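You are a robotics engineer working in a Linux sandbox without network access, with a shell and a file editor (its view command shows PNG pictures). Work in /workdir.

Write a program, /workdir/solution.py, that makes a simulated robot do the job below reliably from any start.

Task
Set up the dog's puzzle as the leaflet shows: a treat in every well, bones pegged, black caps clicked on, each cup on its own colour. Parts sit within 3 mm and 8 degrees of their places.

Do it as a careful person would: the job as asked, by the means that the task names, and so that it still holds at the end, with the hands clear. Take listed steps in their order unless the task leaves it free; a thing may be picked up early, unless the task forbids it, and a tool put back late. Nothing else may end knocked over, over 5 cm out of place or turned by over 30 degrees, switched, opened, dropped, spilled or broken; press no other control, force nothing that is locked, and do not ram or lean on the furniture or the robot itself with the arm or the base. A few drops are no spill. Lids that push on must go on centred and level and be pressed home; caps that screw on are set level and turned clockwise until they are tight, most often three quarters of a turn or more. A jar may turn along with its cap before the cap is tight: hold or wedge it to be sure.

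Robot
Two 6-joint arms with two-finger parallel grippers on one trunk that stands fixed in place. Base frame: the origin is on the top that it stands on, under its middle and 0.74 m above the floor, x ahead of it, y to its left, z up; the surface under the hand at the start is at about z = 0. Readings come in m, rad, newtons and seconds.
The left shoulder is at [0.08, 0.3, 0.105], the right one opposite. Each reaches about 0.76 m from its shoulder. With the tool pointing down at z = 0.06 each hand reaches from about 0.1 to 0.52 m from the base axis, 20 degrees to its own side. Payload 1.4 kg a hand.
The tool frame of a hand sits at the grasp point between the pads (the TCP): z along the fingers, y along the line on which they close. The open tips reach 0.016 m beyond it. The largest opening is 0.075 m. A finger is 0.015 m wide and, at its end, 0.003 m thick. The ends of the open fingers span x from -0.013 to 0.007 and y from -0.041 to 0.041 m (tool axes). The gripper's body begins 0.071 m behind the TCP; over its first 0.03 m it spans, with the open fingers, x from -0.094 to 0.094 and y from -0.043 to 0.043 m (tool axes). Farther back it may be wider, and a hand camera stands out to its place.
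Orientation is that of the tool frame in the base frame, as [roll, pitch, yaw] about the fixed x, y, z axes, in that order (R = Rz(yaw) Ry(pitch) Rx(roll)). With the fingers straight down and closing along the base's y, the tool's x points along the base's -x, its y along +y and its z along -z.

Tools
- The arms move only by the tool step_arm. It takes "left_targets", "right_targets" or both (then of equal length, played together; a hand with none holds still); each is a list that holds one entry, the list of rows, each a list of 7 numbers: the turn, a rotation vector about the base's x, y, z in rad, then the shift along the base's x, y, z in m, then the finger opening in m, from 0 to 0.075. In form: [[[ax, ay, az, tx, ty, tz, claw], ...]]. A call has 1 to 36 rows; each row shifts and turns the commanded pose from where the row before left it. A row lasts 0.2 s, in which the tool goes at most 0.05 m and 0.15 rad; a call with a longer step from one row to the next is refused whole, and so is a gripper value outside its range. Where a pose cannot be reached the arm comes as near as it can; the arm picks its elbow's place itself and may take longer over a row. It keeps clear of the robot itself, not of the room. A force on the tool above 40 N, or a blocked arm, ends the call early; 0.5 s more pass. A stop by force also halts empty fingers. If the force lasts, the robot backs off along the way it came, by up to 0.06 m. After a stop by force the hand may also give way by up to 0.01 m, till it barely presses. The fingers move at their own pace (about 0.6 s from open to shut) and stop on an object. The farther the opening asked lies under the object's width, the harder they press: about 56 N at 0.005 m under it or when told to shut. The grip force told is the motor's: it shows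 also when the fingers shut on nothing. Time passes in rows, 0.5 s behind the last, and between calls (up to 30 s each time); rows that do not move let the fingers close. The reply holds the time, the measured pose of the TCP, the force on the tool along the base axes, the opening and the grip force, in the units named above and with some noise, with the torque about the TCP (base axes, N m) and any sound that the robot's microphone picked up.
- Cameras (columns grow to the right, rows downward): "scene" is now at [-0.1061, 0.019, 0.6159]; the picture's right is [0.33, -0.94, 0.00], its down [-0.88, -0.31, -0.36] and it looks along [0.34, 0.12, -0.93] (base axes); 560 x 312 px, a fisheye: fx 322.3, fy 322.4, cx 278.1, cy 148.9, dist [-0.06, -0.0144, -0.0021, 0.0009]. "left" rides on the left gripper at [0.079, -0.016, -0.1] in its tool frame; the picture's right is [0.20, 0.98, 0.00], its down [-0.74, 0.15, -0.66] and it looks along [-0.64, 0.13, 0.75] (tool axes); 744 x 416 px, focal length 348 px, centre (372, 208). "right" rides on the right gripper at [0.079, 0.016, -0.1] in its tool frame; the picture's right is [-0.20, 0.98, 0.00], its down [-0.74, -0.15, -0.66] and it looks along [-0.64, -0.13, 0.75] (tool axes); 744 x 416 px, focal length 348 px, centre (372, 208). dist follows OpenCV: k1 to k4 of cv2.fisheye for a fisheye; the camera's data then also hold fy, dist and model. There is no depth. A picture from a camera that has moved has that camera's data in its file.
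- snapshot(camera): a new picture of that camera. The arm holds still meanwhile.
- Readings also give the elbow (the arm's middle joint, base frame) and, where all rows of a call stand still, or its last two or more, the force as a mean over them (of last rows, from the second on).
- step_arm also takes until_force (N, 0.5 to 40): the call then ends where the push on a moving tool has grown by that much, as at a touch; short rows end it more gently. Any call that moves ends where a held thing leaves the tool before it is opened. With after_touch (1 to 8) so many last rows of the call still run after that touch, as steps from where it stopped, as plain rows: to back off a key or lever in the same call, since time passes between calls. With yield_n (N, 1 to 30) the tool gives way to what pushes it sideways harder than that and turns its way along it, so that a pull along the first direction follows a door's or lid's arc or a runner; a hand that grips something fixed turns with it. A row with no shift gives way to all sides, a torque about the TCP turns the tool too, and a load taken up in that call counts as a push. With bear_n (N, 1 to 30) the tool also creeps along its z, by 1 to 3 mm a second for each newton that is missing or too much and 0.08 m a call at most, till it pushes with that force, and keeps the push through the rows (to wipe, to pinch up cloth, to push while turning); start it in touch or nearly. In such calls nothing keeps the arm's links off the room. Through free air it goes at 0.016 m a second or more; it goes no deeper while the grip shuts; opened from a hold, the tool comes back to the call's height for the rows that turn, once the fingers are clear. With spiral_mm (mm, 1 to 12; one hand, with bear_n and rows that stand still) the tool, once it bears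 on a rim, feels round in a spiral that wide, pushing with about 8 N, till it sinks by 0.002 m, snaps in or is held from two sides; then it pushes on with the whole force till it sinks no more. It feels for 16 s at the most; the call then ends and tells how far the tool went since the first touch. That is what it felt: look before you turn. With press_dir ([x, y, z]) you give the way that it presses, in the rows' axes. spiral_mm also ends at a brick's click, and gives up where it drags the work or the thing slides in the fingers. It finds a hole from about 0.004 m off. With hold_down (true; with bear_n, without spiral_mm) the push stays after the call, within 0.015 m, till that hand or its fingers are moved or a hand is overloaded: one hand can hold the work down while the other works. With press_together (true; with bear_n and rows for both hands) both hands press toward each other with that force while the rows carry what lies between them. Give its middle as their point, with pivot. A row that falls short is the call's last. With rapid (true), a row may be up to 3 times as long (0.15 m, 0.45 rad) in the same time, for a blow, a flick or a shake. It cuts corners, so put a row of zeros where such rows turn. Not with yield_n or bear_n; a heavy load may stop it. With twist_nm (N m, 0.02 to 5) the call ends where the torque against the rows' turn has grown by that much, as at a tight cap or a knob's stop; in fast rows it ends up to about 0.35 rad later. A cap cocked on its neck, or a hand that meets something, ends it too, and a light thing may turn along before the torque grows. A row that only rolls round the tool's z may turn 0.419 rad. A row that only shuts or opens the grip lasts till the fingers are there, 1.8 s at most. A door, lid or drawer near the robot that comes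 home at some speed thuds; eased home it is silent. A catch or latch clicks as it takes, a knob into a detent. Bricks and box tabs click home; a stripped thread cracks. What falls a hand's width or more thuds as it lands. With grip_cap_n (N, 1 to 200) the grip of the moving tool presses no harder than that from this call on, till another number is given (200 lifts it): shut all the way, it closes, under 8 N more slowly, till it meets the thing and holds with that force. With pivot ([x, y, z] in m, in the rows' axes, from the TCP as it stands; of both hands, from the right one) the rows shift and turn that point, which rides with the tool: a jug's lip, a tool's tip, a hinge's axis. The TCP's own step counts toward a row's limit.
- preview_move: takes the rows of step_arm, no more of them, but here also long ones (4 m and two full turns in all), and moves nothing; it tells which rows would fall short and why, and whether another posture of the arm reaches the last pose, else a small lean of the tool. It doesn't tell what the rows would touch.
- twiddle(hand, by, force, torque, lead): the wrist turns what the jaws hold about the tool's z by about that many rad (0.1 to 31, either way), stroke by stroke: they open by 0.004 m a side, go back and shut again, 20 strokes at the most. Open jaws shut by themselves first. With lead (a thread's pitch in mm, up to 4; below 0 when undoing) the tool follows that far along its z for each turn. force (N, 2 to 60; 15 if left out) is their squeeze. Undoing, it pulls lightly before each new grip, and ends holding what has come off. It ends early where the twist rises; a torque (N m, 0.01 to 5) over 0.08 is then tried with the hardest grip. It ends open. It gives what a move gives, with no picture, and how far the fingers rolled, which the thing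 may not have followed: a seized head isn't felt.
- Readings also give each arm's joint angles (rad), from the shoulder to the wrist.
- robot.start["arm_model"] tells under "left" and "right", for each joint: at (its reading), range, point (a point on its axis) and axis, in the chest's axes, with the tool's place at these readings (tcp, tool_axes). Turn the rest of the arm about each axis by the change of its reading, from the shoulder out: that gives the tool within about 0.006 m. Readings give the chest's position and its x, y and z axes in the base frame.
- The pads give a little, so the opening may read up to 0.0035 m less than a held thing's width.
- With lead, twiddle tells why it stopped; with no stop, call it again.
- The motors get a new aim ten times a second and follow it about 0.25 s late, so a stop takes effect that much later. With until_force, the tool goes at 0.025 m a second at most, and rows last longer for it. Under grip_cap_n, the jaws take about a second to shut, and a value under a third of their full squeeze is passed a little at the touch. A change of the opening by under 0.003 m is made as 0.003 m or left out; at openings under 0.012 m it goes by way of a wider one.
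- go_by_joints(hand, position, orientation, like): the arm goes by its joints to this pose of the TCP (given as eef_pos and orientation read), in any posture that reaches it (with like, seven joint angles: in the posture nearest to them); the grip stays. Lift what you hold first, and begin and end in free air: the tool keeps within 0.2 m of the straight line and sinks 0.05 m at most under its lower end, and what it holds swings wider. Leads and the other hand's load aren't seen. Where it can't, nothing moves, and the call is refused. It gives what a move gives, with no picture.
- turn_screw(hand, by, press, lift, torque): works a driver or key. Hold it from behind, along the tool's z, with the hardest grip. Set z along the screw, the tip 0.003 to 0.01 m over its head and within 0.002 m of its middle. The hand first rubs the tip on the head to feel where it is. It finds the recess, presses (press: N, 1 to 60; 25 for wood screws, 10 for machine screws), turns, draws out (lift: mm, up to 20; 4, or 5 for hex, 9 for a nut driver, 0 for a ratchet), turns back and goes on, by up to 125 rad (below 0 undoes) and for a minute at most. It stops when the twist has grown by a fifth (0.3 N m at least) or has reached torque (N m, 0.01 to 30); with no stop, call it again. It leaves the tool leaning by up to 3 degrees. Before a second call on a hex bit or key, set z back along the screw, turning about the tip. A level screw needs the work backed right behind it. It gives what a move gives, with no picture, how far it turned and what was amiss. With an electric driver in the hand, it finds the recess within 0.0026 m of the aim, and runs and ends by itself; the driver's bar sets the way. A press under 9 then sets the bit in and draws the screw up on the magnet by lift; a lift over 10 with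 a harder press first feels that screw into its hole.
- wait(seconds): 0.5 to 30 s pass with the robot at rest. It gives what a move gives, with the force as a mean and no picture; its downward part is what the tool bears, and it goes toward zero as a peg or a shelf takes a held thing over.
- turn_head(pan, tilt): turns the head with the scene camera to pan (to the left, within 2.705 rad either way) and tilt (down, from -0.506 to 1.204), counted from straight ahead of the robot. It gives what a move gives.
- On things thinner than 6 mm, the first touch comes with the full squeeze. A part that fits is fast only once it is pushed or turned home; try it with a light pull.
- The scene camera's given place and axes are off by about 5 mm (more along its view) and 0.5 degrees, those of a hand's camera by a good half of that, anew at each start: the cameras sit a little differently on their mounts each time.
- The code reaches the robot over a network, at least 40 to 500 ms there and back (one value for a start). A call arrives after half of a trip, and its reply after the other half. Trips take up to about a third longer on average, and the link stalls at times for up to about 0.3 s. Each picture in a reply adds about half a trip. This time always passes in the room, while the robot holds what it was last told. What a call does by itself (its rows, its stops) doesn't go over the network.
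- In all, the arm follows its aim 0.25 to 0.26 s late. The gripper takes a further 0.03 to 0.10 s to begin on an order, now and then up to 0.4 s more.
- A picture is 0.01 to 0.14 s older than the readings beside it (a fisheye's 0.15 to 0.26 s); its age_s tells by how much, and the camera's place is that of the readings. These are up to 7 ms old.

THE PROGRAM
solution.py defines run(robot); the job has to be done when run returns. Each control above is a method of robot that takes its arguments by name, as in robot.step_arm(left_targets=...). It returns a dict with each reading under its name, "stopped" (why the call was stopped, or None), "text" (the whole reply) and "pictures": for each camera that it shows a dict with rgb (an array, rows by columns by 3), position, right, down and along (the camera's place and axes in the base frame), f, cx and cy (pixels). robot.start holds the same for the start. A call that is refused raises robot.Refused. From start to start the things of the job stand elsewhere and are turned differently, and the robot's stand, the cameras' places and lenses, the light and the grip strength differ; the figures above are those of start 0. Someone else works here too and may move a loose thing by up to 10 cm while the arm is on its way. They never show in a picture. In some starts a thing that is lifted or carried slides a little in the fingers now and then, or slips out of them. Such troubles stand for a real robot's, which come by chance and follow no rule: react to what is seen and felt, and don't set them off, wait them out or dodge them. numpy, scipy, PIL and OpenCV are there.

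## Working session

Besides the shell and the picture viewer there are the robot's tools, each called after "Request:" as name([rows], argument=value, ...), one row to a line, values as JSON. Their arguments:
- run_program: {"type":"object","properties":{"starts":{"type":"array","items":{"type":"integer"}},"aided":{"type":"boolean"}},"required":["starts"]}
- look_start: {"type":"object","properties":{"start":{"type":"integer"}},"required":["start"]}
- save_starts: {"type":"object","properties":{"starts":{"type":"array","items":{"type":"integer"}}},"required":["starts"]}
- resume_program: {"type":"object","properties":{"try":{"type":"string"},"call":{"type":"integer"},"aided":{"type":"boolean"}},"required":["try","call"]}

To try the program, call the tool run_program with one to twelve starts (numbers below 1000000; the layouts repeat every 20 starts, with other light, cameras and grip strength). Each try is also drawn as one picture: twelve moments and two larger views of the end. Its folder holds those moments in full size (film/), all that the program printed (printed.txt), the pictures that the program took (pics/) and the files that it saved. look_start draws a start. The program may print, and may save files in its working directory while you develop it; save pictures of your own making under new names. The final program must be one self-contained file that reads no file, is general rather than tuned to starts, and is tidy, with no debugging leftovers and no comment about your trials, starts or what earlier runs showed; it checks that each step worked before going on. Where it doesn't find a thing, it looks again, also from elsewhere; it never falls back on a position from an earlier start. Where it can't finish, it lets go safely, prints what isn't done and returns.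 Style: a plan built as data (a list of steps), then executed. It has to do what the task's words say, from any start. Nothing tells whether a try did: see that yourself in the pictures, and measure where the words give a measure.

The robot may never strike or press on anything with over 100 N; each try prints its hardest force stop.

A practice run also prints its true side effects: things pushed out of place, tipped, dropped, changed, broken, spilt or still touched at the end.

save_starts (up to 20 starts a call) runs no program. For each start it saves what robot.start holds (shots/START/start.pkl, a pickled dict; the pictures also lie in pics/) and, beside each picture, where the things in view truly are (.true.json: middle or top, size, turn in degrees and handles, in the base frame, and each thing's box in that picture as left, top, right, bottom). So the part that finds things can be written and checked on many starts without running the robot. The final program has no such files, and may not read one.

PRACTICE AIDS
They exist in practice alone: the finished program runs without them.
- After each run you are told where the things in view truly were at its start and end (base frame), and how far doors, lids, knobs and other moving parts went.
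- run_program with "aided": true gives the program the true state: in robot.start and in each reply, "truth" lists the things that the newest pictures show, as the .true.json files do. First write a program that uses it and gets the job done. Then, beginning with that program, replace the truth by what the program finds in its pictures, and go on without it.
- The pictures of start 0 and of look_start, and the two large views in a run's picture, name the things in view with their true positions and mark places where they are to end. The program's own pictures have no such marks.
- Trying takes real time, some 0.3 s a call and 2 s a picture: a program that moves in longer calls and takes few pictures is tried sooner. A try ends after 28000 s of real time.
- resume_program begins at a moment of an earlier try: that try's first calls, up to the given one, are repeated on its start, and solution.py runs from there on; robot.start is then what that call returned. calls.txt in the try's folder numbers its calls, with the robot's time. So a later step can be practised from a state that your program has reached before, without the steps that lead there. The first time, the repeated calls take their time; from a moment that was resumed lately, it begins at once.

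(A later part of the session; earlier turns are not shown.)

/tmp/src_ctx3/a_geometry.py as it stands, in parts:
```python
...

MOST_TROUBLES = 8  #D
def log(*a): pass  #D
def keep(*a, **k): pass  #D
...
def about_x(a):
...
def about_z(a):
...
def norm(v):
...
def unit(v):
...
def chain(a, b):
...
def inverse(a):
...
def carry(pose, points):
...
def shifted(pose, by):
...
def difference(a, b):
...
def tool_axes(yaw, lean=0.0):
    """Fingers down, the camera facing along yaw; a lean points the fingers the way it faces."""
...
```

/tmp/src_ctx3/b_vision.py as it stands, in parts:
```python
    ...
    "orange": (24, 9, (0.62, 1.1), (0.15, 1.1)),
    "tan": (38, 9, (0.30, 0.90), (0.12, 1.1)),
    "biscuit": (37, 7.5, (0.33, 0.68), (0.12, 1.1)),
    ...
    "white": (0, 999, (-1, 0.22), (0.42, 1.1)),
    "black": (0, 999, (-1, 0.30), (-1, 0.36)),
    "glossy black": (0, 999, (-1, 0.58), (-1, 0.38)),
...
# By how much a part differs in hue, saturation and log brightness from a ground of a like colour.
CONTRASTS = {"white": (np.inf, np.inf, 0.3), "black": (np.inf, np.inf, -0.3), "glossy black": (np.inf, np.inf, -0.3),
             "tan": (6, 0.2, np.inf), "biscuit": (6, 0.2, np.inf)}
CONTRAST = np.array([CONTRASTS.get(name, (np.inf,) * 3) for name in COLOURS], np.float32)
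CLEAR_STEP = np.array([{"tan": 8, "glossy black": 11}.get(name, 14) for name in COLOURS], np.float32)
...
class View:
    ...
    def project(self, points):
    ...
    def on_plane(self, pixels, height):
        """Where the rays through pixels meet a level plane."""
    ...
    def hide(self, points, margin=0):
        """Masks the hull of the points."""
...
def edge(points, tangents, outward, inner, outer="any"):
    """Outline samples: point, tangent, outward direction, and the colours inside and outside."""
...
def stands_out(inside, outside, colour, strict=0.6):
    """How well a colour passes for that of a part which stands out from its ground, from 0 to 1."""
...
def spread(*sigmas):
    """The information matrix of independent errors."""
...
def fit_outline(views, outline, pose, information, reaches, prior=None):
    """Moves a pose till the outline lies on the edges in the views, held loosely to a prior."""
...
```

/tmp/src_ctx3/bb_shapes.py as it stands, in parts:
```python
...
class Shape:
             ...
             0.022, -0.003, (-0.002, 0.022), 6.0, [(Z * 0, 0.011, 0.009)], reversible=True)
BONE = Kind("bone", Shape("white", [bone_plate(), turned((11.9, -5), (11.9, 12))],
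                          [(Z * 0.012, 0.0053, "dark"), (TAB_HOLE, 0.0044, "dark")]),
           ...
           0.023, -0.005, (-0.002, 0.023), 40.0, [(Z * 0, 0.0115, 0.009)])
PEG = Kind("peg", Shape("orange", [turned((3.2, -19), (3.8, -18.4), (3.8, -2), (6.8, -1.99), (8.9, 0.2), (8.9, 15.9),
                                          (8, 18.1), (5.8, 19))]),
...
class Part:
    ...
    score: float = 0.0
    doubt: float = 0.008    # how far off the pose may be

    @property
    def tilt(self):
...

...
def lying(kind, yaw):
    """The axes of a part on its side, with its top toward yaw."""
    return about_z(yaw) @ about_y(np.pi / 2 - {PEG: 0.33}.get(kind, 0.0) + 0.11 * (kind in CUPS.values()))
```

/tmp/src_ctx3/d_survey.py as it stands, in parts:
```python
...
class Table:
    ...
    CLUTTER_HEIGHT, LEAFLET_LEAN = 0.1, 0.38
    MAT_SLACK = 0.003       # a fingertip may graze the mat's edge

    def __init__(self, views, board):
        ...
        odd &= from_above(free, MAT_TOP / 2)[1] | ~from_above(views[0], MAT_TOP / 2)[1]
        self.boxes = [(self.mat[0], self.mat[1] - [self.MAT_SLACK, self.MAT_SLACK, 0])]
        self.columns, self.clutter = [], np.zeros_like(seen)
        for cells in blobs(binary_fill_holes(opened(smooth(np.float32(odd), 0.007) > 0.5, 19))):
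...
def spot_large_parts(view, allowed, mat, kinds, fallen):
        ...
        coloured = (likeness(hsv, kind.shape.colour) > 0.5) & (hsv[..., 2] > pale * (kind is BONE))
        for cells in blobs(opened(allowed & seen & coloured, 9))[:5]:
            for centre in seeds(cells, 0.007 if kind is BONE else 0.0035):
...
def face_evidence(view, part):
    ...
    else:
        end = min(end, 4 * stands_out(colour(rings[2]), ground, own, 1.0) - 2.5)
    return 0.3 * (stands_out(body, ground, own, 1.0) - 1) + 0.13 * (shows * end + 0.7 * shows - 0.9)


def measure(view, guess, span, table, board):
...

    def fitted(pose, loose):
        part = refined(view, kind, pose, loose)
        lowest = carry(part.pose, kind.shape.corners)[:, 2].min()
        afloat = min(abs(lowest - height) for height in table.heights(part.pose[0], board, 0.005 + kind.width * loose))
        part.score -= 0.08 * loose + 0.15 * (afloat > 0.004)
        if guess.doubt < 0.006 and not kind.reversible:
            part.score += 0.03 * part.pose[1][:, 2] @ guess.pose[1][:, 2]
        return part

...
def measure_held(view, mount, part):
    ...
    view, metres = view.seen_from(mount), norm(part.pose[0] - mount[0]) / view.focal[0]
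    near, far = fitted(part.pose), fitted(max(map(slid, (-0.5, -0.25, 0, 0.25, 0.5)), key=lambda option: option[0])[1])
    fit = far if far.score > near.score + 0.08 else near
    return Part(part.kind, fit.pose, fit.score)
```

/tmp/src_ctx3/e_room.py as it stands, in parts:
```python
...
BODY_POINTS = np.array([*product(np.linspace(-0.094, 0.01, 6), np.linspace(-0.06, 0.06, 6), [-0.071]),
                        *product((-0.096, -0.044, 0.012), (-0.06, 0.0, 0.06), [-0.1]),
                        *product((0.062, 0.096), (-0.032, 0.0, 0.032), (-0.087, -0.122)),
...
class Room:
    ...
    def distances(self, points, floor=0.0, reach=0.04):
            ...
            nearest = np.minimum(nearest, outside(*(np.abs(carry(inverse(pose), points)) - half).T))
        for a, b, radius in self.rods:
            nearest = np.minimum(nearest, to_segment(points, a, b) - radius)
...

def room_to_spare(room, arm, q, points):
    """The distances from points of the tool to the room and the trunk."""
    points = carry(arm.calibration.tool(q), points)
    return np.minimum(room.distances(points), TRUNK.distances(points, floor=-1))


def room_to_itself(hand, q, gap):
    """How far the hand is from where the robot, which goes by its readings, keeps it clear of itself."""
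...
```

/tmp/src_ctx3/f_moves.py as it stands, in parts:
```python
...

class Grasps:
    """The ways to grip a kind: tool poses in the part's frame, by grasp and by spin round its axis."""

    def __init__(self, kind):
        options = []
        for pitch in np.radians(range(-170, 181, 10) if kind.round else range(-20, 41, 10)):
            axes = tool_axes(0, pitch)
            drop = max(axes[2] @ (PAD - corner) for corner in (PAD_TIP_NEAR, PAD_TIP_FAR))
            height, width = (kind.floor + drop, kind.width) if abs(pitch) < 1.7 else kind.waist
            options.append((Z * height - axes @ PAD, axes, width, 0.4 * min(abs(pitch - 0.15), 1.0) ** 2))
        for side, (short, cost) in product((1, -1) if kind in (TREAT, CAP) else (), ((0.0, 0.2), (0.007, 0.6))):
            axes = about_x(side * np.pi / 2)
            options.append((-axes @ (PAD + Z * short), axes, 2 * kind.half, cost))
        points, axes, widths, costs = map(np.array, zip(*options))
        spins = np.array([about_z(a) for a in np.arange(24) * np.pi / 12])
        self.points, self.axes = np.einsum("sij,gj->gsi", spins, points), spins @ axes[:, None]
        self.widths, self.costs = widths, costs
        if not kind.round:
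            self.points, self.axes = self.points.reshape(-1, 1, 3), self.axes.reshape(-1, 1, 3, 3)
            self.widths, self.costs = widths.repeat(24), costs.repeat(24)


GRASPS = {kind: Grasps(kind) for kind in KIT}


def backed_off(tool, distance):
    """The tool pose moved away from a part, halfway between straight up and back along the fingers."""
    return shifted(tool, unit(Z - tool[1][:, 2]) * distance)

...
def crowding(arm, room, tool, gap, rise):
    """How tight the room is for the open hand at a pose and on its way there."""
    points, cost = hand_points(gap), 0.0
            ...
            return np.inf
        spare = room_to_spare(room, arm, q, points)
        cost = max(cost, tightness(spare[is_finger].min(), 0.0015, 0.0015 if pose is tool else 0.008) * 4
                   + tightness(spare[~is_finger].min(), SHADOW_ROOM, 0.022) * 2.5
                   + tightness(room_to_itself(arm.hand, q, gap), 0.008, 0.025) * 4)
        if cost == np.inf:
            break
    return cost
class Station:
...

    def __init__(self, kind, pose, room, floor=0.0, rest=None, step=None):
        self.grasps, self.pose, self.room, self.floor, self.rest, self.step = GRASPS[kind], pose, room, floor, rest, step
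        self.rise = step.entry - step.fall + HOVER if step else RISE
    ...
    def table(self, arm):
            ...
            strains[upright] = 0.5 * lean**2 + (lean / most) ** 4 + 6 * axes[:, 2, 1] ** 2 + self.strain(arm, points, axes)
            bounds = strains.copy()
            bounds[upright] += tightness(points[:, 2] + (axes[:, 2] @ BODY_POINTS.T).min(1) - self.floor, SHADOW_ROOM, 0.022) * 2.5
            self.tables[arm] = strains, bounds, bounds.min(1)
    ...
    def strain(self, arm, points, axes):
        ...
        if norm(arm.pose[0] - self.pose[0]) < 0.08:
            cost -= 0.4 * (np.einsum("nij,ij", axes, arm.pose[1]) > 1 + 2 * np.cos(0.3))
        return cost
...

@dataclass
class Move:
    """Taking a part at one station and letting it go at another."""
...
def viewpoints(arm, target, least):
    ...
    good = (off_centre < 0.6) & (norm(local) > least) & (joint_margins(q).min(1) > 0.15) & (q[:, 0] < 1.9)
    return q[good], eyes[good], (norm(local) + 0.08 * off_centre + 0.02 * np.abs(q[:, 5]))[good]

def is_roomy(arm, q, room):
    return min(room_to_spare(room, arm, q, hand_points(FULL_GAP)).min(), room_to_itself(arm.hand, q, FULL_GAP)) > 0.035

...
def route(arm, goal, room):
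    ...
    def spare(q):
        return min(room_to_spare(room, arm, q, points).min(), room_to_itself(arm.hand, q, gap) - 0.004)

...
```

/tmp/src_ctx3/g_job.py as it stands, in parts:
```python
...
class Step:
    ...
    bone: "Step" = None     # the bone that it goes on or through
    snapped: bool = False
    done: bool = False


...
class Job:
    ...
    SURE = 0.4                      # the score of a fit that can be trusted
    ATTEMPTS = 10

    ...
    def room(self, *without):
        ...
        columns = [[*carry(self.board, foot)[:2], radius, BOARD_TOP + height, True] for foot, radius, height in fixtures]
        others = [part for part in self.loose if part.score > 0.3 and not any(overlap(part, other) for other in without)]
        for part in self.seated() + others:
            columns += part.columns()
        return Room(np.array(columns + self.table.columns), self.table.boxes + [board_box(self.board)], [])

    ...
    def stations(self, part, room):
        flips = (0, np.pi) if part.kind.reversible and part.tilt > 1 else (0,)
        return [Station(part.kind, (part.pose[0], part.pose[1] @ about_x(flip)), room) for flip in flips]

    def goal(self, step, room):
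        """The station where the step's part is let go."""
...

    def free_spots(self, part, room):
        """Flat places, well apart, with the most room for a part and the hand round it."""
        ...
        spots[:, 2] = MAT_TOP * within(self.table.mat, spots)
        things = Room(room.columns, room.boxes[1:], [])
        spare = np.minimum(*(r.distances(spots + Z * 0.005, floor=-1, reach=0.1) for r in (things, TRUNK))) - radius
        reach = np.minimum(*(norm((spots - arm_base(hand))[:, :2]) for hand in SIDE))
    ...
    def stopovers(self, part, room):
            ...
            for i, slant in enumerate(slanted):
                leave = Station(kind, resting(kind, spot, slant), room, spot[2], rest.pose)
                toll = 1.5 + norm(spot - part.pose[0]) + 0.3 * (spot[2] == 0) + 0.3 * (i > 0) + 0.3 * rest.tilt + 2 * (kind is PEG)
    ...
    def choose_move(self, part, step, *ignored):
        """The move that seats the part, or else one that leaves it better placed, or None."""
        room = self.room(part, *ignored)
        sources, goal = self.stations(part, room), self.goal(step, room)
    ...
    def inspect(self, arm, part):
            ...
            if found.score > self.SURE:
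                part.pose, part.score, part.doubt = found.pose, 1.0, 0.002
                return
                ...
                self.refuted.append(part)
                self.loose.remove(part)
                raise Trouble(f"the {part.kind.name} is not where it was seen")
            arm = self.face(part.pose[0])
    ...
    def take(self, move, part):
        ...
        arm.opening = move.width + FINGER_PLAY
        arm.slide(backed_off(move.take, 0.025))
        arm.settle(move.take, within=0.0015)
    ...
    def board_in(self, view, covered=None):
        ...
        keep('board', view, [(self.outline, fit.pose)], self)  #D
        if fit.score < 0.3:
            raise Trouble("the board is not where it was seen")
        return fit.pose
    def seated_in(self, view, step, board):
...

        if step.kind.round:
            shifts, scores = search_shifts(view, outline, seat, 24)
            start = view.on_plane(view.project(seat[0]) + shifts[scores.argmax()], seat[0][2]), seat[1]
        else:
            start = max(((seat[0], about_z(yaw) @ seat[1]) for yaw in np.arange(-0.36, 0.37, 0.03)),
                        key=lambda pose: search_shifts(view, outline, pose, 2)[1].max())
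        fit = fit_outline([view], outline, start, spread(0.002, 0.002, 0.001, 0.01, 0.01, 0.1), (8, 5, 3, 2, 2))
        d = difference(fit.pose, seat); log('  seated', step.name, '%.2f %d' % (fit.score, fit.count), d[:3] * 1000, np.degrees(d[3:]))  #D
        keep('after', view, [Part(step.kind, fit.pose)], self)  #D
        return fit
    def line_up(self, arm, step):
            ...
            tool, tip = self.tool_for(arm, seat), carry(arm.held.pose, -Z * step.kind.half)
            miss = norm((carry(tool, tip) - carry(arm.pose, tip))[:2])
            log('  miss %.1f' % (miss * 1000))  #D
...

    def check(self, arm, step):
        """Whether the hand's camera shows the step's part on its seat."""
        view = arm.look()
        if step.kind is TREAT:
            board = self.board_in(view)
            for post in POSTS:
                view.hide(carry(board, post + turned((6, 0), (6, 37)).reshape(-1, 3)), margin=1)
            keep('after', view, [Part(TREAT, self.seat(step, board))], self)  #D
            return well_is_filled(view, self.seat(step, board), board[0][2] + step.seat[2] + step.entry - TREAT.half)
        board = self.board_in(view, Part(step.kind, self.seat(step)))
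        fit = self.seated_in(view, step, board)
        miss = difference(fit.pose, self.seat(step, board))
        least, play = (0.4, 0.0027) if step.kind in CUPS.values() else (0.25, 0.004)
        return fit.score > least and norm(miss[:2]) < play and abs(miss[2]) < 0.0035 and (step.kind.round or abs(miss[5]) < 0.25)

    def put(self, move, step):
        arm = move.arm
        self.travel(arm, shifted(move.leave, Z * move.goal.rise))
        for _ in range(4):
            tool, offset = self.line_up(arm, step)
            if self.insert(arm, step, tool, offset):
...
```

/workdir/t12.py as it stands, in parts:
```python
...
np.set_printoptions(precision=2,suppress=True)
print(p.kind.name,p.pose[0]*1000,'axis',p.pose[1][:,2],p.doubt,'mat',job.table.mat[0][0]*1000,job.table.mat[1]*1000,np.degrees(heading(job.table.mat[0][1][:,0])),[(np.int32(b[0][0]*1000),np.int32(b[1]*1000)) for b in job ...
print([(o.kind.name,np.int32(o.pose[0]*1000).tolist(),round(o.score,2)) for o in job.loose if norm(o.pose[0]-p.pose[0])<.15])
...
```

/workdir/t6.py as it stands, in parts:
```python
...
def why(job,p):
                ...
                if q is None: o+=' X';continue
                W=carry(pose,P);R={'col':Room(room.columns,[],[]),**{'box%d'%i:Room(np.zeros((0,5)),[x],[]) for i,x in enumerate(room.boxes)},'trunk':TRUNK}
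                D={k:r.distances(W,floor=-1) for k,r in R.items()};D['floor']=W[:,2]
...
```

```bash
cd /workdir; cat > /tmp/e1.py <<'E'
from ed import *
# colours
sub('b_vision.py','''    "tan": (38,''','''    "glossy orange": (22, 11, (0.3, 1.1), (0.1, 1.1)),
    "tan": (38,''')
sub('b_vision.py','''    "black": (0, 999,''','''    "ivory": (0, 999, (-1, 0.25), (0.27, 1.1)),
    "black": (0, 999,''')
between('b_vision.py','CONTRASTS = {','CONTRAST = np','''CONTRASTS = {"white": (np.inf, np.inf, 0.3), "ivory": (np.inf, np.inf, 0.3),
             "black": (np.inf, np.inf, -0.5), "glossy black": (np.inf, np.inf, -0.3),
             "tan": (6, 0.2, np.inf), "biscuit": (6, 0.2, np.inf), "glossy orange": (-12, 0.25, np.inf)}
''')
sub('bb_shapes.py','Shape("white", [bone','Shape("ivory", [bone')
sub('bb_shapes.py','Shape("orange", [','Shape("glossy orange", [')
sub('bb_shapes.py','np.pi / 2 - {PEG: 0.33}.get(kind, 0.0) + 0.11','np.pi / 2 + 0.11')
sub('bb_shapes.py','''    doubt: float = 0.008    # how far off the pose may be
''','''    doubt: float = 0.008    # how far off the pose may be
    sag: float = 0.0        # how much lower it is in the eyes of the arm that last looked at it
''')
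# survey
sub('d_survey.py','''        for cells in blobs(opened(allowed & seen & coloured, 9))[:5]:''','''        for cells in blobs(opened(allowed & seen & binary_fill_holes(coloured), 9))[:5]:''')
sub('d_survey.py','''    else:
        end = min(end, 4 * stands_out(colour(rings[2]), ground, own, 1.0) - 2.5)
''','''    elif facing < -0.5:
        end = min(end, 4 * stands_out(colour(rings[2]), ground, own, 1.0) - 2.5)
''')
between('d_survey.py','    def fitted(pose, loose):','        if guess.doubt < 0.006 and','''    def fitted(pose, loose):
        part = refined(view, kind, pose, loose)
        lowest = carry(part.pose, kind.shape.corners)[:, 2].min()
        sag = min((height - lowest for height in table.heights(part.pose[0], board, 0.008 + kind.width * loose)), key=abs)
        part.sag = sag * (abs(sag) < 0.007)
        part.pose = shifted(part.pose, Z * part.sag)
        part.score -= 0.08 * loose + 0.15 * (abs(sag) > 0.004)
''')
sub('d_survey.py','''        self.boxes = [(self.mat[0], self.mat[1] - [self.MAT_SLACK, self.MAT_SLACK, 0])]
        self.columns, self.clutter = [], np.zeros_like(seen)''','''        self.boxes, self.columns, self.clutter = [], [], np.zeros_like(seen)''')
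sub('d_survey.py','''    MAT_SLACK = 0.003       # a fingertip may graze the mat's edge
''','')
between('d_survey.py','    near, far = fitted(part.pose)','    return Part(part.kind, fit.pose','''    near, far = fitted(part.pose), fitted(max(map(slid, (-0.5, -0.25, 0, 0.25, 0.5)), key=lambda option: option[0])[1])
    fit = far if far.score > near.score + 0.08 + 0.3 * norm(difference(far.pose, near.pose)[3:]) else near
''')
# room
sub('e_room.py','''                        *product((-0.096, -0.044, 0.012)''','''                        *product([-0.102], np.linspace(-0.06, 0.06, 5), [-0.06]),
                        *product((-0.096, -0.044, 0.012)''')
between('e_room.py','@dataclass\nclass Room','        for a, b, radius in self.rods','''def to_box(points, box):
    return outside(*(np.abs(carry(inverse(box[0]), points)) - box[1]).T)


@dataclass
class Room:
    """What stands in the way: columns (as of a part), boxes (pose, half sizes), rods (a, b, radius), and the mat's box."""
    columns: np.ndarray
    boxes: list
    rods: list = ()
    mat: tuple = None

    def distances(self, points, floor=0.0, reach=0.04):
        """How far each point is from the nearest thing but the mat; columns beyond the reach may be left out."""
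        nearest = points[:, 2] - floor
        for box in self.boxes:
            nearest = np.minimum(nearest, to_box(points, box))
''')
between('e_room.py','def room_to_spare','def room_to_itself','''def room_to_spare(room, arm, q, points):
    """The distances from points of the tool to the room and the trunk, and to the mat."""
    points = carry(arm.calibration.tool(q), points)
    return np.minimum(room.distances(points), TRUNK.distances(points, floor=-1)), to_box(points, room.mat)


''')
between('f_moves.py','        spare = room_to_spare(room, arm, q, points)','        if cost == np.inf:\n            break','''        spare, over_mat = room_to_spare(room, arm, q, points)
        cost = max(cost, tightness(spare[is_finger].min(), 0.0015, 0.0015 if pose is tool else 0.008) * 4
                   + tightness(over_mat[is_finger].min(), -0.006, 0.002) * 0.25
                   + tightness(np.minimum(spare, over_mat)[~is_finger].min(), SHADOW_ROOM, 0.018) * 2.5
                   + tightness(room_to_itself(arm.hand, q, gap), 0.008, 0.025) * 4)
''')
sub('f_moves.py','SHADOW_ROOM, 0.022) * 2.5','SHADOW_ROOM, 0.018) * 2.5')
sub('f_moves.py','''"""How tight the room is for the open hand at a pose and on its way there."""''','''"""How tight the room is for the open hand at a pose and on its way there. A fingertip may brush the mat's edge."""''')
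sub('f_moves.py','return min(room_to_spare(room, arm, q, hand_points(FULL_GAP)).min(), room','return min(np.min(room_to_spare(room, arm, q, hand_points(FULL_GAP))), room')
sub('f_moves.py','return min(room_to_spare(room, arm, q, points).min(), room','return min(np.min(room_to_spare(room, arm, q, points)), room')
# grasps
between('f_moves.py','class Grasps:','def backed_off','''class Grasps:
    """Ways to grip a part: tool poses in the part's frame, by grasp and by spin round the axis of a round part.

    Each option is a tool pose, the part's width there, and a cost.
    """

    def __init__(self, kind, options):
        points, axes, self.widths, self.costs = map(np.array, zip(*options))
        spins = np.array([about_z(a) for a in np.arange(24 if kind.round else 1) * np.pi / 12])
        self.points, self.axes = np.einsum("sij,gj->gsi", spins, points), spins @ axes[:, None]


def grasp_options(kind):
    yaws = np.arange(1 if kind.round else 24) * np.pi / 12
    for pitch, yaw in product(np.radians(range(-170, 181, 10) if kind.round else range(-20, 41, 10)), yaws):
        axes = tool_axes(yaw, pitch)
        drop = max(axes[2] @ (PAD - corner) for corner in (PAD_TIP_NEAR, PAD_TIP_FAR))
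        height, width = (kind.floor + drop, kind.width) if abs(pitch) < 1.7 else kind.waist
        yield Z * height - axes @ PAD, axes, width, 0.4 * min(abs(pitch - 0.15), 1.0) ** 2
    for side, (short, cost) in product((1, -1) if kind in (TREAT, CAP) else (), ((0.0, 0.2), (0.007, 0.6))):
        axes = about_x(side * np.pi / 2)
        yield -axes @ (PAD + Z * short), axes, 2 * kind.half, cost


GRASPS = {kind: Grasps(kind, grasp_options(kind)) for kind in KIT}


''')
sub('f_moves.py','''            bounds = strains.copy()
''','''            if self.step:
                strains[upright] += 2 * tightness(axes[:, 2] @ unit(CAMERA_MOUNT[arm.hand][0] - PAD), 0.2, 0.55)
            bounds = strains.copy()
''')
sub('f_moves.py','cost -= 0.4 * (','cost -= 0.7 * (')
sub('f_moves.py','''    return q[good], eyes[good], (norm(local) + 0.08 * off_centre + 0.02 * np.abs(q[:, 5]))[good]''','''    slant = 1 - unit(eyes - target)[:, 2]
    return q[good], eyes[good], (norm(local) + 0.08 * off_centre + 0.02 * np.abs(q[:, 5]) + 0.6 * slant**2)[good]''')
# job
sub('g_job.py','self.table.boxes + [board_box(self.board)], [])','self.table.boxes + [board_box(self.board)], mat=self.table.mat)')
sub('g_job.py','''        things = Room(room.columns, room.boxes[1:], [])
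''','')
sub('g_job.py','for r in (things, TRUNK)))','for r in (room, TRUNK)))')
sub('g_job.py','part.pose, part.score, part.doubt = found.pose, 1.0, 0.002','part.pose, part.sag, part.score, part.doubt = found.pose, found.sag, 1.0, 0.002')
between('g_job.py','        arm.slide(backed_off(move.take, 0.025))','        self.loose.remove(part)\n        arm.set_fingers','''        tool, pose = (shifted(pose, -Z * part.sag) for pose in (move.take, move.source.pose))
        arm.slide(backed_off(tool, 0.025))
        arm.settle(tool, within=0.0015)
        if norm(carry(tool, PAD) - carry(arm.pose, PAD)) > 0.007:
            arm.refused.append(arm.q)
            arm.adrift = True
            raise Trouble(f"the {arm.hand} hand doesn't get down to the {part.kind.name}")
        position, axes = chain(inverse(arm.pose), pose)
''')
between('g_job.py','        if step.kind.round:\n            shifts, scores','        d = difference(fit.pose, seat); log','''        if step.kind.round:
            shifts, scores = search_shifts(view, outline, seat, 24)
            start = view.on_plane(view.project(seat[0]) + shifts[scores.argmax()], seat[0][2]), seat[1]
        else:
            start = max(((seat[0], about_z(yaw) @ seat[1]) for yaw in np.arange(-0.36, 0.37, 0.03)),
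                        key=lambda pose: search_shifts(view, outline, pose, 2)[1].max())
        fit = max((fit_outline([view], outline, pose, spread(0.002, 0.002, 0.001, 0.01, 0.01, 0.1), (8, 5, 3, 2, 2))
                   for pose in (seat, start)), key=lambda fit: fit.score)
''')
sub('g_job.py','''            miss = norm((carry(tool, tip)''','''            if norm(difference(tool, arm.pose)[3:]) > 0.3:
                raise Trouble(f"the {step.kind.name} has swung in the fingers")
            miss = norm((carry(tool, tip)''')
between('g_job.py','    def put(self','        for _ in range(4):\n            tool, offset','''    def put(self, move, step):
        arm, leave = move.arm, move.leave
        if norm(difference(chain(leave, arm.held.pose), chain(leave, chain(inverse(move.take), move.source.pose)))[3:]) > 0.14:
            move.goal.grasps = Grasps(step.kind, [(*inverse(arm.held.pose), move.width, 0.0)])
''')
E
python3 /tmp/e1.py; grep -n "def put" -A28 src/g_job.py
```

```text
548:    def put(self, move, step):
549-        arm, leave = move.arm, move.leave
550-        if norm(difference(chain(leave, arm.held.pose), chain(leave, chain(inverse(move.take), move.source.pose)))[3:]) > 0.14:
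551-            move.goal.grasps = Grasps(step.kind, [(*inverse(arm.held.pose), move.width, 0.0)])
552-        for _ in range(4):
553-            tool, offset = self.line_up(arm, step)
554-            if self.insert(arm, step, tool, offset):
555-                break
556-            arm.rise(tool[0][2] + step.entry + HOVER - arm.pose[0][2])
557-        else:
558-            raise Trouble(f"the {step.kind.name} doesn't go in")
559-        self.release(arm, 0.02)
560-        step.done = self.check(arm, step)
561-        arm.rise(0.02)
562-        if not step.done:
563-            raise Trouble(f"the {step.kind.name} is not on its seat")
564-
565-    # Going through the plan
566-
567-    def carry_out(self, step):
568-        keep('step', step, None, self)  #D
569-        if self.move and self.move.goal.step is step and step.kind is not CAP or step.snapped:
570-            step.done = self.check(self.face(self.seat(step)[0]), step)
571-            if step.done:
572-                return
573-        part = self.choose_part(step)
574-        for _ in range(6):
575-            move = self.approach(part, lambda: self.choose_move(part, step))
576-            if move is None:
```

```bash
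cd /workdir; cat > /tmp/e2.py <<'E'
from ed import *
sub('f_moves.py','''    def __init__(self, kind, pose, room, floor=0.0, rest=None, step=None):
        self.grasps, self.pose, self.room, self.floor, self.rest, self.step = GRASPS[kind], pose''','''    def __init__(self, grasps, pose, room, floor=0.0, rest=None, step=None):
        self.grasps, self.pose, self.room, self.floor, self.rest, self.step = grasps, pose''')
sub('g_job.py','[Station(part.kind, ','[Station(GRASPS[part.kind], ')
sub('g_job.py','leave = Station(kind, ','leave = Station(GRASPS[kind], ')
between('g_job.py','    def goal(self','    def free_spots','''    def goal(self, step, room, grasps=None):
        """The station where the step's part is let go."""
        return Station(grasps or GRASPS[step.kind], shifted(self.seat(step), Z * step.fall), room, step=step)

''')
sub('g_job.py','''    snapped: bool = False
''','''    snapped: bool = False
    placed: bool = False    # whether the part has been let go on its seat
''')
sub('g_job.py','''        others = [part for part in self.loose if part.score > 0.3 and not any(overlap(part, other) for other in without)]
''','''        unchecked = [Part(step.kind, self.seat(step), 1.0, 0.0) for step in self.plan if step.placed and not step.done]
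        others = [part for part in self.loose + unchecked if part.score > 0.3 and not any(overlap(part, other) for other in without)]
''')
sub('g_job.py','room = self.room(part, *ignored)','room = self.room(part, Part(step.kind, self.seat(step)), *ignored)')
between('g_job.py','    def put(self','    # Going through the plan','''    def put(self, move, step):
        """Carries the held part to its seat, puts it in, lets go and has a look."""
        arm, leave, step.placed = move.arm, move.leave, False
        if norm(difference(chain(move.take, arm.held.pose), move.source.pose)[3:]) > 0.14:
            as_held = Grasps(step.kind, [(*inverse(arm.held.pose), move.width, 0.0)])
            leave = self.goal(step, move.goal.room, as_held).tool(arm, 0)
        if leave is None:
            raise Trouble(f"the {step.kind.name} sits askew in the fingers")
        self.travel(arm, shifted(leave, Z * move.goal.rise))
        for _ in range(4):
            tool, offset = self.line_up(arm, step)
            if self.insert(arm, step, tool, offset):
                break
            arm.rise(tool[0][2] + step.entry + HOVER - arm.pose[0][2])
        else:
            raise Trouble(f"the {step.kind.name} doesn't go in")
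        step.placed = True
        self.release(arm, 0.02)
        step.done = self.check(arm, step)
        arm.rise(0.02)
        step.done = step.done or self.check(self.face(self.seat(step)[0]), step)
        if not step.done:
            raise Trouble(f"the {step.kind.name} is not on its seat")

''')
between('g_job.py','    def check(self','    def put(self','''    def check(self, arm, step):
        """Whether the hand's camera shows the step's part on its seat."""
        view, seat = arm.look(), self.seat(step)
        self.in_vain.append((view.pose[0], seat[0]))
        if step.kind is TREAT:
            board = self.board_in(view)
            for post in POSTS:
                view.hide(carry(board, post + turned((6, 0), (6, 37)).reshape(-1, 3)), margin=1)
            keep('after', view, [Part(TREAT, self.seat(step, board))], self)  #D
            return well_is_filled(view, self.seat(step, board), board[0][2] + step.seat[2] + step.entry - TREAT.half)
        board = self.board_in(view, Part(step.kind, seat))
        fit = self.seated_in(view, step, board)
        miss = difference(fit.pose, self.seat(step, board))
        return fit.score > 0.27 and norm(miss[:2]) < 0.004 and abs(miss[2]) < 0.0035 and (step.kind.round or abs(miss[5]) < 0.25)

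''')
sub('g_job.py','        if fit.score < 0.3:\n            raise Trouble("the board is not','        if fit.score < 0.25:\n            raise Trouble("the board is not')
sub('g_job.py','ATTEMPTS = 10','ATTEMPTS = 15')
sub('a_geometry.py','MOST_TROUBLES = 8','MOST_TROUBLES = 14')
E
python3 /tmp/e2.py; ./build.sh
cat > t15.py <<'E'
"""null test of seated cups, and true ones; held pegs"""
from dev import *
import glob,collections
R=collections.defaultdict(list)
for run in sys.argv[1:]:
    S=sorted(int(f.split('_')[-1][:-4]) for f in glob.glob(f'runs/{run}/state_*.pkl'));job=state(run,S[-1]);K=kept(run)
    for s in job.plan: s.placed=False
    for a,b in zip(K,K[1:]):
        if a[0]=='board' and b[0]=='after' and a[1]==b[1] and b[3][0].kind in (*CUPS.values(),BONE):
            v=unpacked(b[2]);board=a[3][0][1];kind=b[3][0].kind
            for s in job.plan:
                if s.kind in CUPS.values() or s.kind is BONE:
                    seat=job.seat(s,board)
                    if not in_sight(v,seat[0]): continue
                    there=any(kind_of(t) is s.kind and norm(t['centre']-seat[0])<.03 for t in b[4])
                    for o in job.plan: o.done=o.kind is not TREAT and o.kind is not CAP and any(kind_of(t) is o.kind and norm(t['centre']-job.seat(o,board)[0])<.03 for t in b[4])
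                    f=job.seated_in(v,s,board);d=difference(f.pose,seat)[:3]*1000
                    R[s.kind.name[-4:],there].append((round(f.score,2),round(norm(d[:2]),1),round(d[2],1),f.count,run[9:],b[1]))
for k in R:
    L=sorted(R[k],reverse=not k[1]);print(k,len(L),'median',np.median([l[0] for l in L]));print('  ',*[tuple(map(str,l)) for l in L[:8]])
E
python3 t15.py 020_start9 020_start13 020_start15 020_start10 | tr -d "'"
```

```text
(bone, True) 23 median 0.63
   (0.4, 0.5, 1.0, 568, 15, 325) (0.41, 0.4, 1.5, 540, 15, 325) (0.51, 1.0, 1.6, 269, 9, 500) (0.52, 0.8, 0.7, 573, 15, 332) (0.56, 0.6, 2.2, 427, 15, 303) (0.57, 2.2, 1.5, 500, 9, 268) (0.58, 0.3, 1.5, 551, 10, 178) (0.59, 1.2, 0.9, 277, 9, 438)
( cup, True) 14 median 0.46
   (0.37, 1.5, -0.8, 110, 9, 438) (0.39, 0.6, 0.6, 175, 9, 421) (0.4, 0.8, -1.0, 99, 9, 456) (0.4, 0.9, -0.8, 102, 9, 448) (0.41, 1.2, -0.1, 175, 13, 446) (0.42, 1.2, -1.0, 105, 9, 429) (0.46, 1.0, 0.4, 175, 9, 500) (0.46, 1.2, 0.2, 164, 13, 452)
( cup, False) 10 median 0.09
   (0.26, 17.0, -0.2, 127, 13, 452) (0.18, 10.6, 0.3, 180, 9, 421) (0.17, 13.1, 0.1, 89, 9, 500) (0.11, 20.6, 0.7, 154, 13, 428) (0.09, 15.8, -0.2, 122, 9, 456) (0.09, 15.7, -0.2, 122, 9, 448) (0.08, 15.3, -0.3, 125, 9, 429) (0.08, 14.5, -0.7, 126, 9, 438)
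(bone, False) 2 median 0.035
   (0.04, 1.2, -0.7, 573, 13, 261) (0.03, 1.2, -0.4, 573, 10, 178)
```

```bash
cd /workdir; cat > t16.py <<'E'
"""held fits again: t16.py kind runs"""
from dev import *
from harness import load
import collections
R=[]
for run in sys.argv[2:]:
    L=load(run);K=[k for k in kept(run) if k[0]=='held' and sys.argv[1] in k[3][0].kind.name]
    for k in K:
        v=unpacked(k[2]);mount=CAMERA_MOUNT[L[k[1]-0][1].get('camera') or L[k[1]-1][1]['camera']];tool=chain(v.pose,inverse(mount));prior=k[3][1];kind=prior.kind
        T=[t for t in k[4] if kind_of(t) is kind and norm(t['centre']-prior.pose[0])<.035]
        if not T: continue
        t=T[0];pose=prior.pose
        if t['tilt']<5 and prior.tilt>.2 and kind is PEG: pose=pose[0],np.eye(3)
        f=measure_held(v,mount,Part(kind,chain(inverse(tool),pose)));q=Part(kind,chain(tool,f.pose))
        R.append((f.score,np.degrees(q.tilt)-t['tilt'],norm(q.pose[0]-pose[0])*1000,run[9:],k[1],k[3][0].score))
a=np.array([r[:3] for r in R]);print(len(R),'scores',np.percentile(a[:,0],[0,5,25,50,90]).round(2).tolist(),'tilt err',np.percentile(np.abs(a[:,1]),[50,90,97,100]))
print(*['%s:%d s%.2f t%.0f d%.1f;'%(r[3],r[4],*r[:3]) for r in R if abs(r[1])>5 or r[0]<.3 or r[2]>3.5])
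E
for k in peg treat cup bone cap; do python3 t16.py $k 020_start{1,3,9,10,11,13,15,19}; done
```

```text
125 scores [0.45, 0.5, 0.57, 0.64, 0.78] tilt err [ 0.5 12.4 18.1 21.1]
1:411 s0.53 t7 d0.6; 3:366 s0.46 t-20 d3.4; 3:368 s0.55 t-18 d2.2; 3:379 s0.47 t-16 d1.2; 3:382 s0.60 t-17 d0.6; 3:384 s0.55 t-16 d0.2; 3:390 s0.60 t-17 d1.0; 3:394 s0.61 t-16 d0.5; 3:401 s0.60 t-18 d0.5; 3:406 s0.58 t-17 d0.4; 3:412 s0.59 t-20 d0.7; 3:417 s0.55 t-18 d0.4; 3:420 s0.62 t-19 d0.3; 3:427 s0.56 t-21 d1.1;
146 scores [0.28, 0.43, 0.63, 0.76, 0.85] tilt err [  0.7   2.8 177.5 178.9]
1:161 s0.76 t-0 d3.8; 1:224 s0.70 t-174 d1.4; 3:95 s0.71 t2 d4.7; 11:196 s0.79 t-140 d1.9; 11:216 s0.79 t-178 d0.5; 11:218 s0.76 t-179 d0.2; 13:185 s0.80 t-133 d0.7; 13:196 s0.50 t-179 d0.4; 13:198 s0.85 t-176 d2.5; 13:219 s0.76 t-177 d1.1; 15:240 s0.28 t1 d0.3; 15:242 s0.82 t-132 d4.0; 15:254 s0.77 t-179 d1.9; 15:256 s0.42 t-178 d0.2; 19:217 s0.79 t-172 d1.1;
34 scores [0.26, 0.27, 0.36, 0.47, 0.65] tilt err [1.3 1.9 2.3 2.8]
9:387 s0.29 t-1 d1.0; 9:392 s0.27 t-0 d0.3; 13:419 s0.26 t-1 d0.0; 13:423 s0.27 t-0 d0.0;
56 scores [0.43, 0.48, 0.55, 0.58, 0.61] tilt err [0.4 0.7 1.  1.3]
15:277 s0.59 t1 d6.4;
30 scores [0.67, 0.74, 0.85, 0.89, 0.95] tilt err [1.4 4.6 4.6 4.8]
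```

```bash
cd /workdir; cat lay2.py; cat ev3.py; cp v/ev_cap.pkl v/ev_cap_old.pkl; time python3 ev.py cap; python3 ev3.py
```

```text
from dev import *
def lay(n):
    job,T=U(open(f'/workdir/v/lay{n}.pkl','rb')).load()
    for a in job.arms: a.q=Job.PARKED
    return job,T
if __name__=='__main__':
  for n in range(20):
    job,T=lay(n)
    print(n,{k.name[:4]:c for k in KIT for c in [sum(kind_of(t) is k for t in T)] if c!=KIT[k]},[(np.int32(np.array(t['centre'])*1000).tolist(),t['tilt']) for t in T if kind_of(t) is CAP],'|',[(np.int32(p.pose[0][:2]*1000).tolist(),int(p.score*100)) for p in job.loose if p.kind is CAP][:3])
from dev import *
import kv
from dims import sheet
C=U(open('v/ds.pkl','rb')).load();R=pickle.load(open('v/ev_cap.pkl','rb'));L=pickle.load(open('v/caps.pkl','rb'))
TILT={('019_start1',0):180,('019_start15',0):180,('019_start3',1):33,('019_start5',1):33}
def tile(i,pose,s,size=130):
    im=kv.tile(('',i,C[i][2],[Part(CAP,pose)],None,None),size)
    cv2.putText(im,'%d t%d'%(s*100,np.degrees(Part(CAP,pose).tilt)),(3,size-4),0,.45,(0,255,255),1);return im
ok,wrong,neg=[],[],[]
for i,pose,s in R:
    run=C[i][0];d=[norm((pose[0]-p)[:2]) for p in L[run]];g=min(norm((C[i][3].pose[0]-p)[:2]) for p in L[run]);j=int(np.argmin(d))
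    if min(d)<.022: (ok if abs(np.degrees(Part(CAP,pose).tilt)-TILT.get((run,j),0))<16 else wrong).append((i,pose,s))
    else: neg.append((i,pose,s))
for name,S in (('ok',ok),('wrong',wrong),('neg',neg)): print(name,len(S),np.int32(100*np.percentile([p[2] for p in S],[0,5,10,25,50,75,90,95,100])))
kv.DOTS=len(sys.argv)<2
sheet([tile(*p) for p in sorted(wrong,key=lambda p:-p[2])[:24]+sorted(ok,key=lambda p:p[2])[:24]+sorted(neg,key=lambda p:-p[2])[:24]],12)
ok 81 [ 39  51  56  67  77  87  94  97 101]
wrong 1 [56 56 56 56 56 56 56 56 56]
neg 309 [-9 -4 -2  4 14 24 31 34 47]
real	1m22.300s
user	2m38.522s
sys	0m2.212s
```

```bash
cd /workdir; sed -i 's/^    for a in job.arms: a.q=Job.PARKED/    for a in job.arms: a.q=Job.PARKED\n    job.table.boxes=job.table.boxes[1:]/' lay2.py; sed -i 's/^def state(run,n): return \(.*\)$/def state(run,n):\n    j=\1\n    if j.table and j.table.boxes and j.table.boxes[0][1][2]==MAT_TOP: j.table.boxes=j.table.boxes[1:]\n    return j/' dev.py; sed -i "s/'trunk':TRUNK}/'trunk':TRUNK,'mat':Room(np.zeros((0,5)),[room.mat])}/; s/job.table.boxes\[1:\]/job.table.boxes/" t6.py t12.py
(python3 t5.py 0 1 2 3 4 5 6 7 8 9 > /tmp/t5a.txt 2>&1 &) ; python3 t5.py 10 11 12 13 14 15 16 17 18 19 > /tmp/t5b.txt 2>&1; sleep 20; cat /tmp/t5a.txt /tmp/t5b.txt | cut -c1-210
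```

```text
   0 treat 7 [512 305  11] tilt 90 t0.0   way 2.23 after 1 [('l', 12, [250, 11])] leans 40 50
   0 treat 8 [419 383  11] tilt 90 t1.6   way inf after 2 []   way 3.89 after 28 [('l', 37, [439, 299]), ('l', 12, [250, 79])] leans 0 0
0 22s  r10 r10 r20 l0 l10 l10 l50 l50 r20 r10 r10 r10 r10 r10 l20 l20 l10 l10
   1 treat 8 [523 272  11] tilt 90 t1.2   way inf after 2 []   way 4.26 after 1 [('l', 27, [339, 179]), ('l', 12, [256, 75])] leans 10 10
   1 cap 1 [ 140 -287    9] tilt 0 t1.1   way inf after 4 []   way inf after 4 [] 
1 21s  r10 r20 r30 l0 l20 l10 l10 l50 r20 r10 r10 r10 r10 l20 l10 l10 l10
2 19s  r0 r10 r20 r20 l20 l10 l0 l0 r20 r20 l10 r10 r10 r20 l20 l20 l10 l10
   3 cap 2 [ 167 -244   13] tilt 25 t1.2   way inf after 6 []   way 2.87 after 4 [('r', 12, [299, -380]), ('r', 18, [356, -98])] leans 24 25
3 20s  r10 r20 r20 r30 l20 l10 l0 l0 r20 r10 r10 r10 r10 r10 l20 l20 l10 r20
4 18s  l10 l10 l0 l0 l10 l0 l0 l0 r20 r10 l10 r10 r20 r10 l30 l20 l10 l10
   5 treat 8 [521 215  11] tilt 90 t1.2   way inf after 3 []   way 5.56 after 17 [('l', 37, [319, 159]), ('l', 12, [252, 76])] leans 0 0
   5 cap 2 [ 162 -256   13] tilt 25 t1.1   way inf after 5 []   way 3.48 after 7 [('r', 12, [239, -240]), ('r', 18, [355, -94])] leans 24 25
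5 22s  r20 r30 l10 l10 l10 l10 l30 l50 r20 r10 r10 r10 r10 r20 l30 l20 l10 l0
   6 treat 6 [383 693  11] tilt 90 t1.5   way inf after 2 []   way 5.25 after 57 [('l', 36, [299, 579]), ('l', 12, [256, 245])] leans 30 0
   6 treat 6 [299 579  19] tilt 90 t0.0   way 2.43 after 2 [('l', 12, [256, 245])] leans 40 50
   6 treat 7 [446 691  11] tilt 90 t1.3   way inf after 2 []   way 5.79 after 10 [('l', 37, [299, 579]), ('l', 13, [255, 313])] leans 30 0
   6 treat 7 [299 579  19] tilt 90 t0.0   way 2.33 after 2 [('l', 13, [255, 313])] leans 50 40
   6 treat 8 [159 417  11] tilt 90 t1.3   way inf after 2 []   way 4.14 after 7 [('l', 26, [259, 539]), ('l', 12, [254, 381])] leans 0 0
6 23s  l0 l0 l0 l0 l0 l50 l40 l50 l0 l10 l0 l0 l10 l10 l20 l10 l10 l10
7 18s  r10 r10 l10 l10 l20 l10 l0 l10 r20 r10 r10 r10 r10 l20 l20 l10 l10 l20
8 17s  r20 r10 r20 l0 l20 l10 l0 l0 r20 r10 r10 r10 r10 r10 l20 l20 l10 l10
   9 treat 8 [273 381  11] tilt 90 t0.0   way 2.52 after 1 [('l', 12, [248, 77])] leans 40 50
9 18s  r10 r20 l10 l10 l10 l10 l0 l50 r20 r10 r10 r0 r10 l20 l20 l10 l10 l10
   10 treat 8 [159 -89  11] tilt 90 t0.0   way 2.82 after 2 [('l', 12, [252, -128])] leans 40 50
10 18s  r10 r0 r0 r20 r20 r20 r20 l50 r10 r0 r0 r0 r10 r10 r20 r10 r10 r10
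   11 treat 8 [424 173  11] tilt 90 t1.3   way inf after 4 []   way 4.32 after 11 [('l', 37, [319, 119]), ('r', 12, [261, -129])] leans 0 0
   11 purple cup [523  64  27] tilt 17 t1.0   way inf after 0 []   way 2.33 after 1 [('l', 21, [359, 0]), ('r', 18, [261, -333])] leans 23 15
11 22s  r0 r0 r0 r0 r10 r20 r20 r50 r20 r0 r0 r0 r10 r10 r10 r10 r30 r10
12 18s  r10 r20 r30 l0 l20 l10 l0 l0 r20 r10 r10 r10 r10 r10 l20 l20 l10 l10
   13 treat 7 [182 130  11] tilt 90 t1.2   way inf after 3 []   way 2.37 after 1 [('l', 11, [179, 79]), ('r', 17, [201, -245])] leans 30 35
13 21s  r0 r0 r0 r0 r0 r0 r10 r50 r0 r20 r0 r0 r10 r10 r20 r0 r30 r20
   14 treat 7 [242 427  11] tilt 90 t1.3   way 4.02 after 2 [('l', 12, [207, 49])]   way 2.61 after 8 [('l', 11, [419, 279]), ('l', 17, [207, 49])] leans 30 35
   14 treat 8 [118 218  11] tilt 90 t1.2   way inf after 4 []   way 4.45 after 14 [('l', 24, [359, 219]), ('l', 16, [206, 117])] leans 20 45
14 22s  l10 l10 l0 l0 l10 l0 l20 l30 r20 r0 r10 r10 r20 r20 l10 l20 l10 l10
   15 treat 7 [354 120  11] tilt 90 t1.2   way inf after 3 []   way 2.61 after 3 [('r', 11, [259, -60]), ('r', 17, [204, -251])] leans 30 35
   15 treat 8 [ 116 -137   11] tilt 90 t1.3   way inf after 4 []   way 3.29 after 9 [('r', 11, [219, -100]), ('r', 16, [204, -183])] leans 30 35
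   15 cap 2 [  89 -550    9] tilt 179 t1.1   way inf after 0 []   way 6.43 after 5 [('r', 32, [159, -540]), ('r', 23, [159, -620]), ('r', 17, [308, -353])] leans 30 39
   15 cap 2 [ 159 -540   20] tilt 90 t1.0   way inf after 0 []   way 2.23 after 1 [('r', 23, [159, -540]), ('r', 17, [308, -353])] leans 30 35
15 26s  r0 r0 r0 r10 r10 r10 r20 r20 r10 r20 r0 r20 r10 r10 r20 r10 r10 r10
16 18s  r0 l20 l10 l10 r20 r20 r30 l0 r20 r10 r10 r10 r10 r10 l20 r20 l10 l20
17 18s  l10 l10 l0 l0 l10 l0 l0 l0 r20 r10 r10 r10 l10 r10 l10 l0 l0 l10
18 20s  l10 l10 l0 l0 l0 l10 l50 l50 r30 r10 l0 r10 l20 r10 l10 l0 l10 l10
   19 treat 8 [322 333  11] tilt 90 t0.0   way 2.26 after 1 [('l', 12, [263, 27])] leans 40 50
   19 purple cup [524 207  27] tilt 18 t1.0   way 3.10 after 1 [('l', 20, [264, -176])]   way 2.83 after 1 [('l', 21, [259, 159]), ('r', 19, [264, -176])] leans 25 15
19 21s  r0 r10 l10 l10 l20 l10 l10 l50 r10 r10 r10 r20 r10 r10 r20 l10 l20 l10
```

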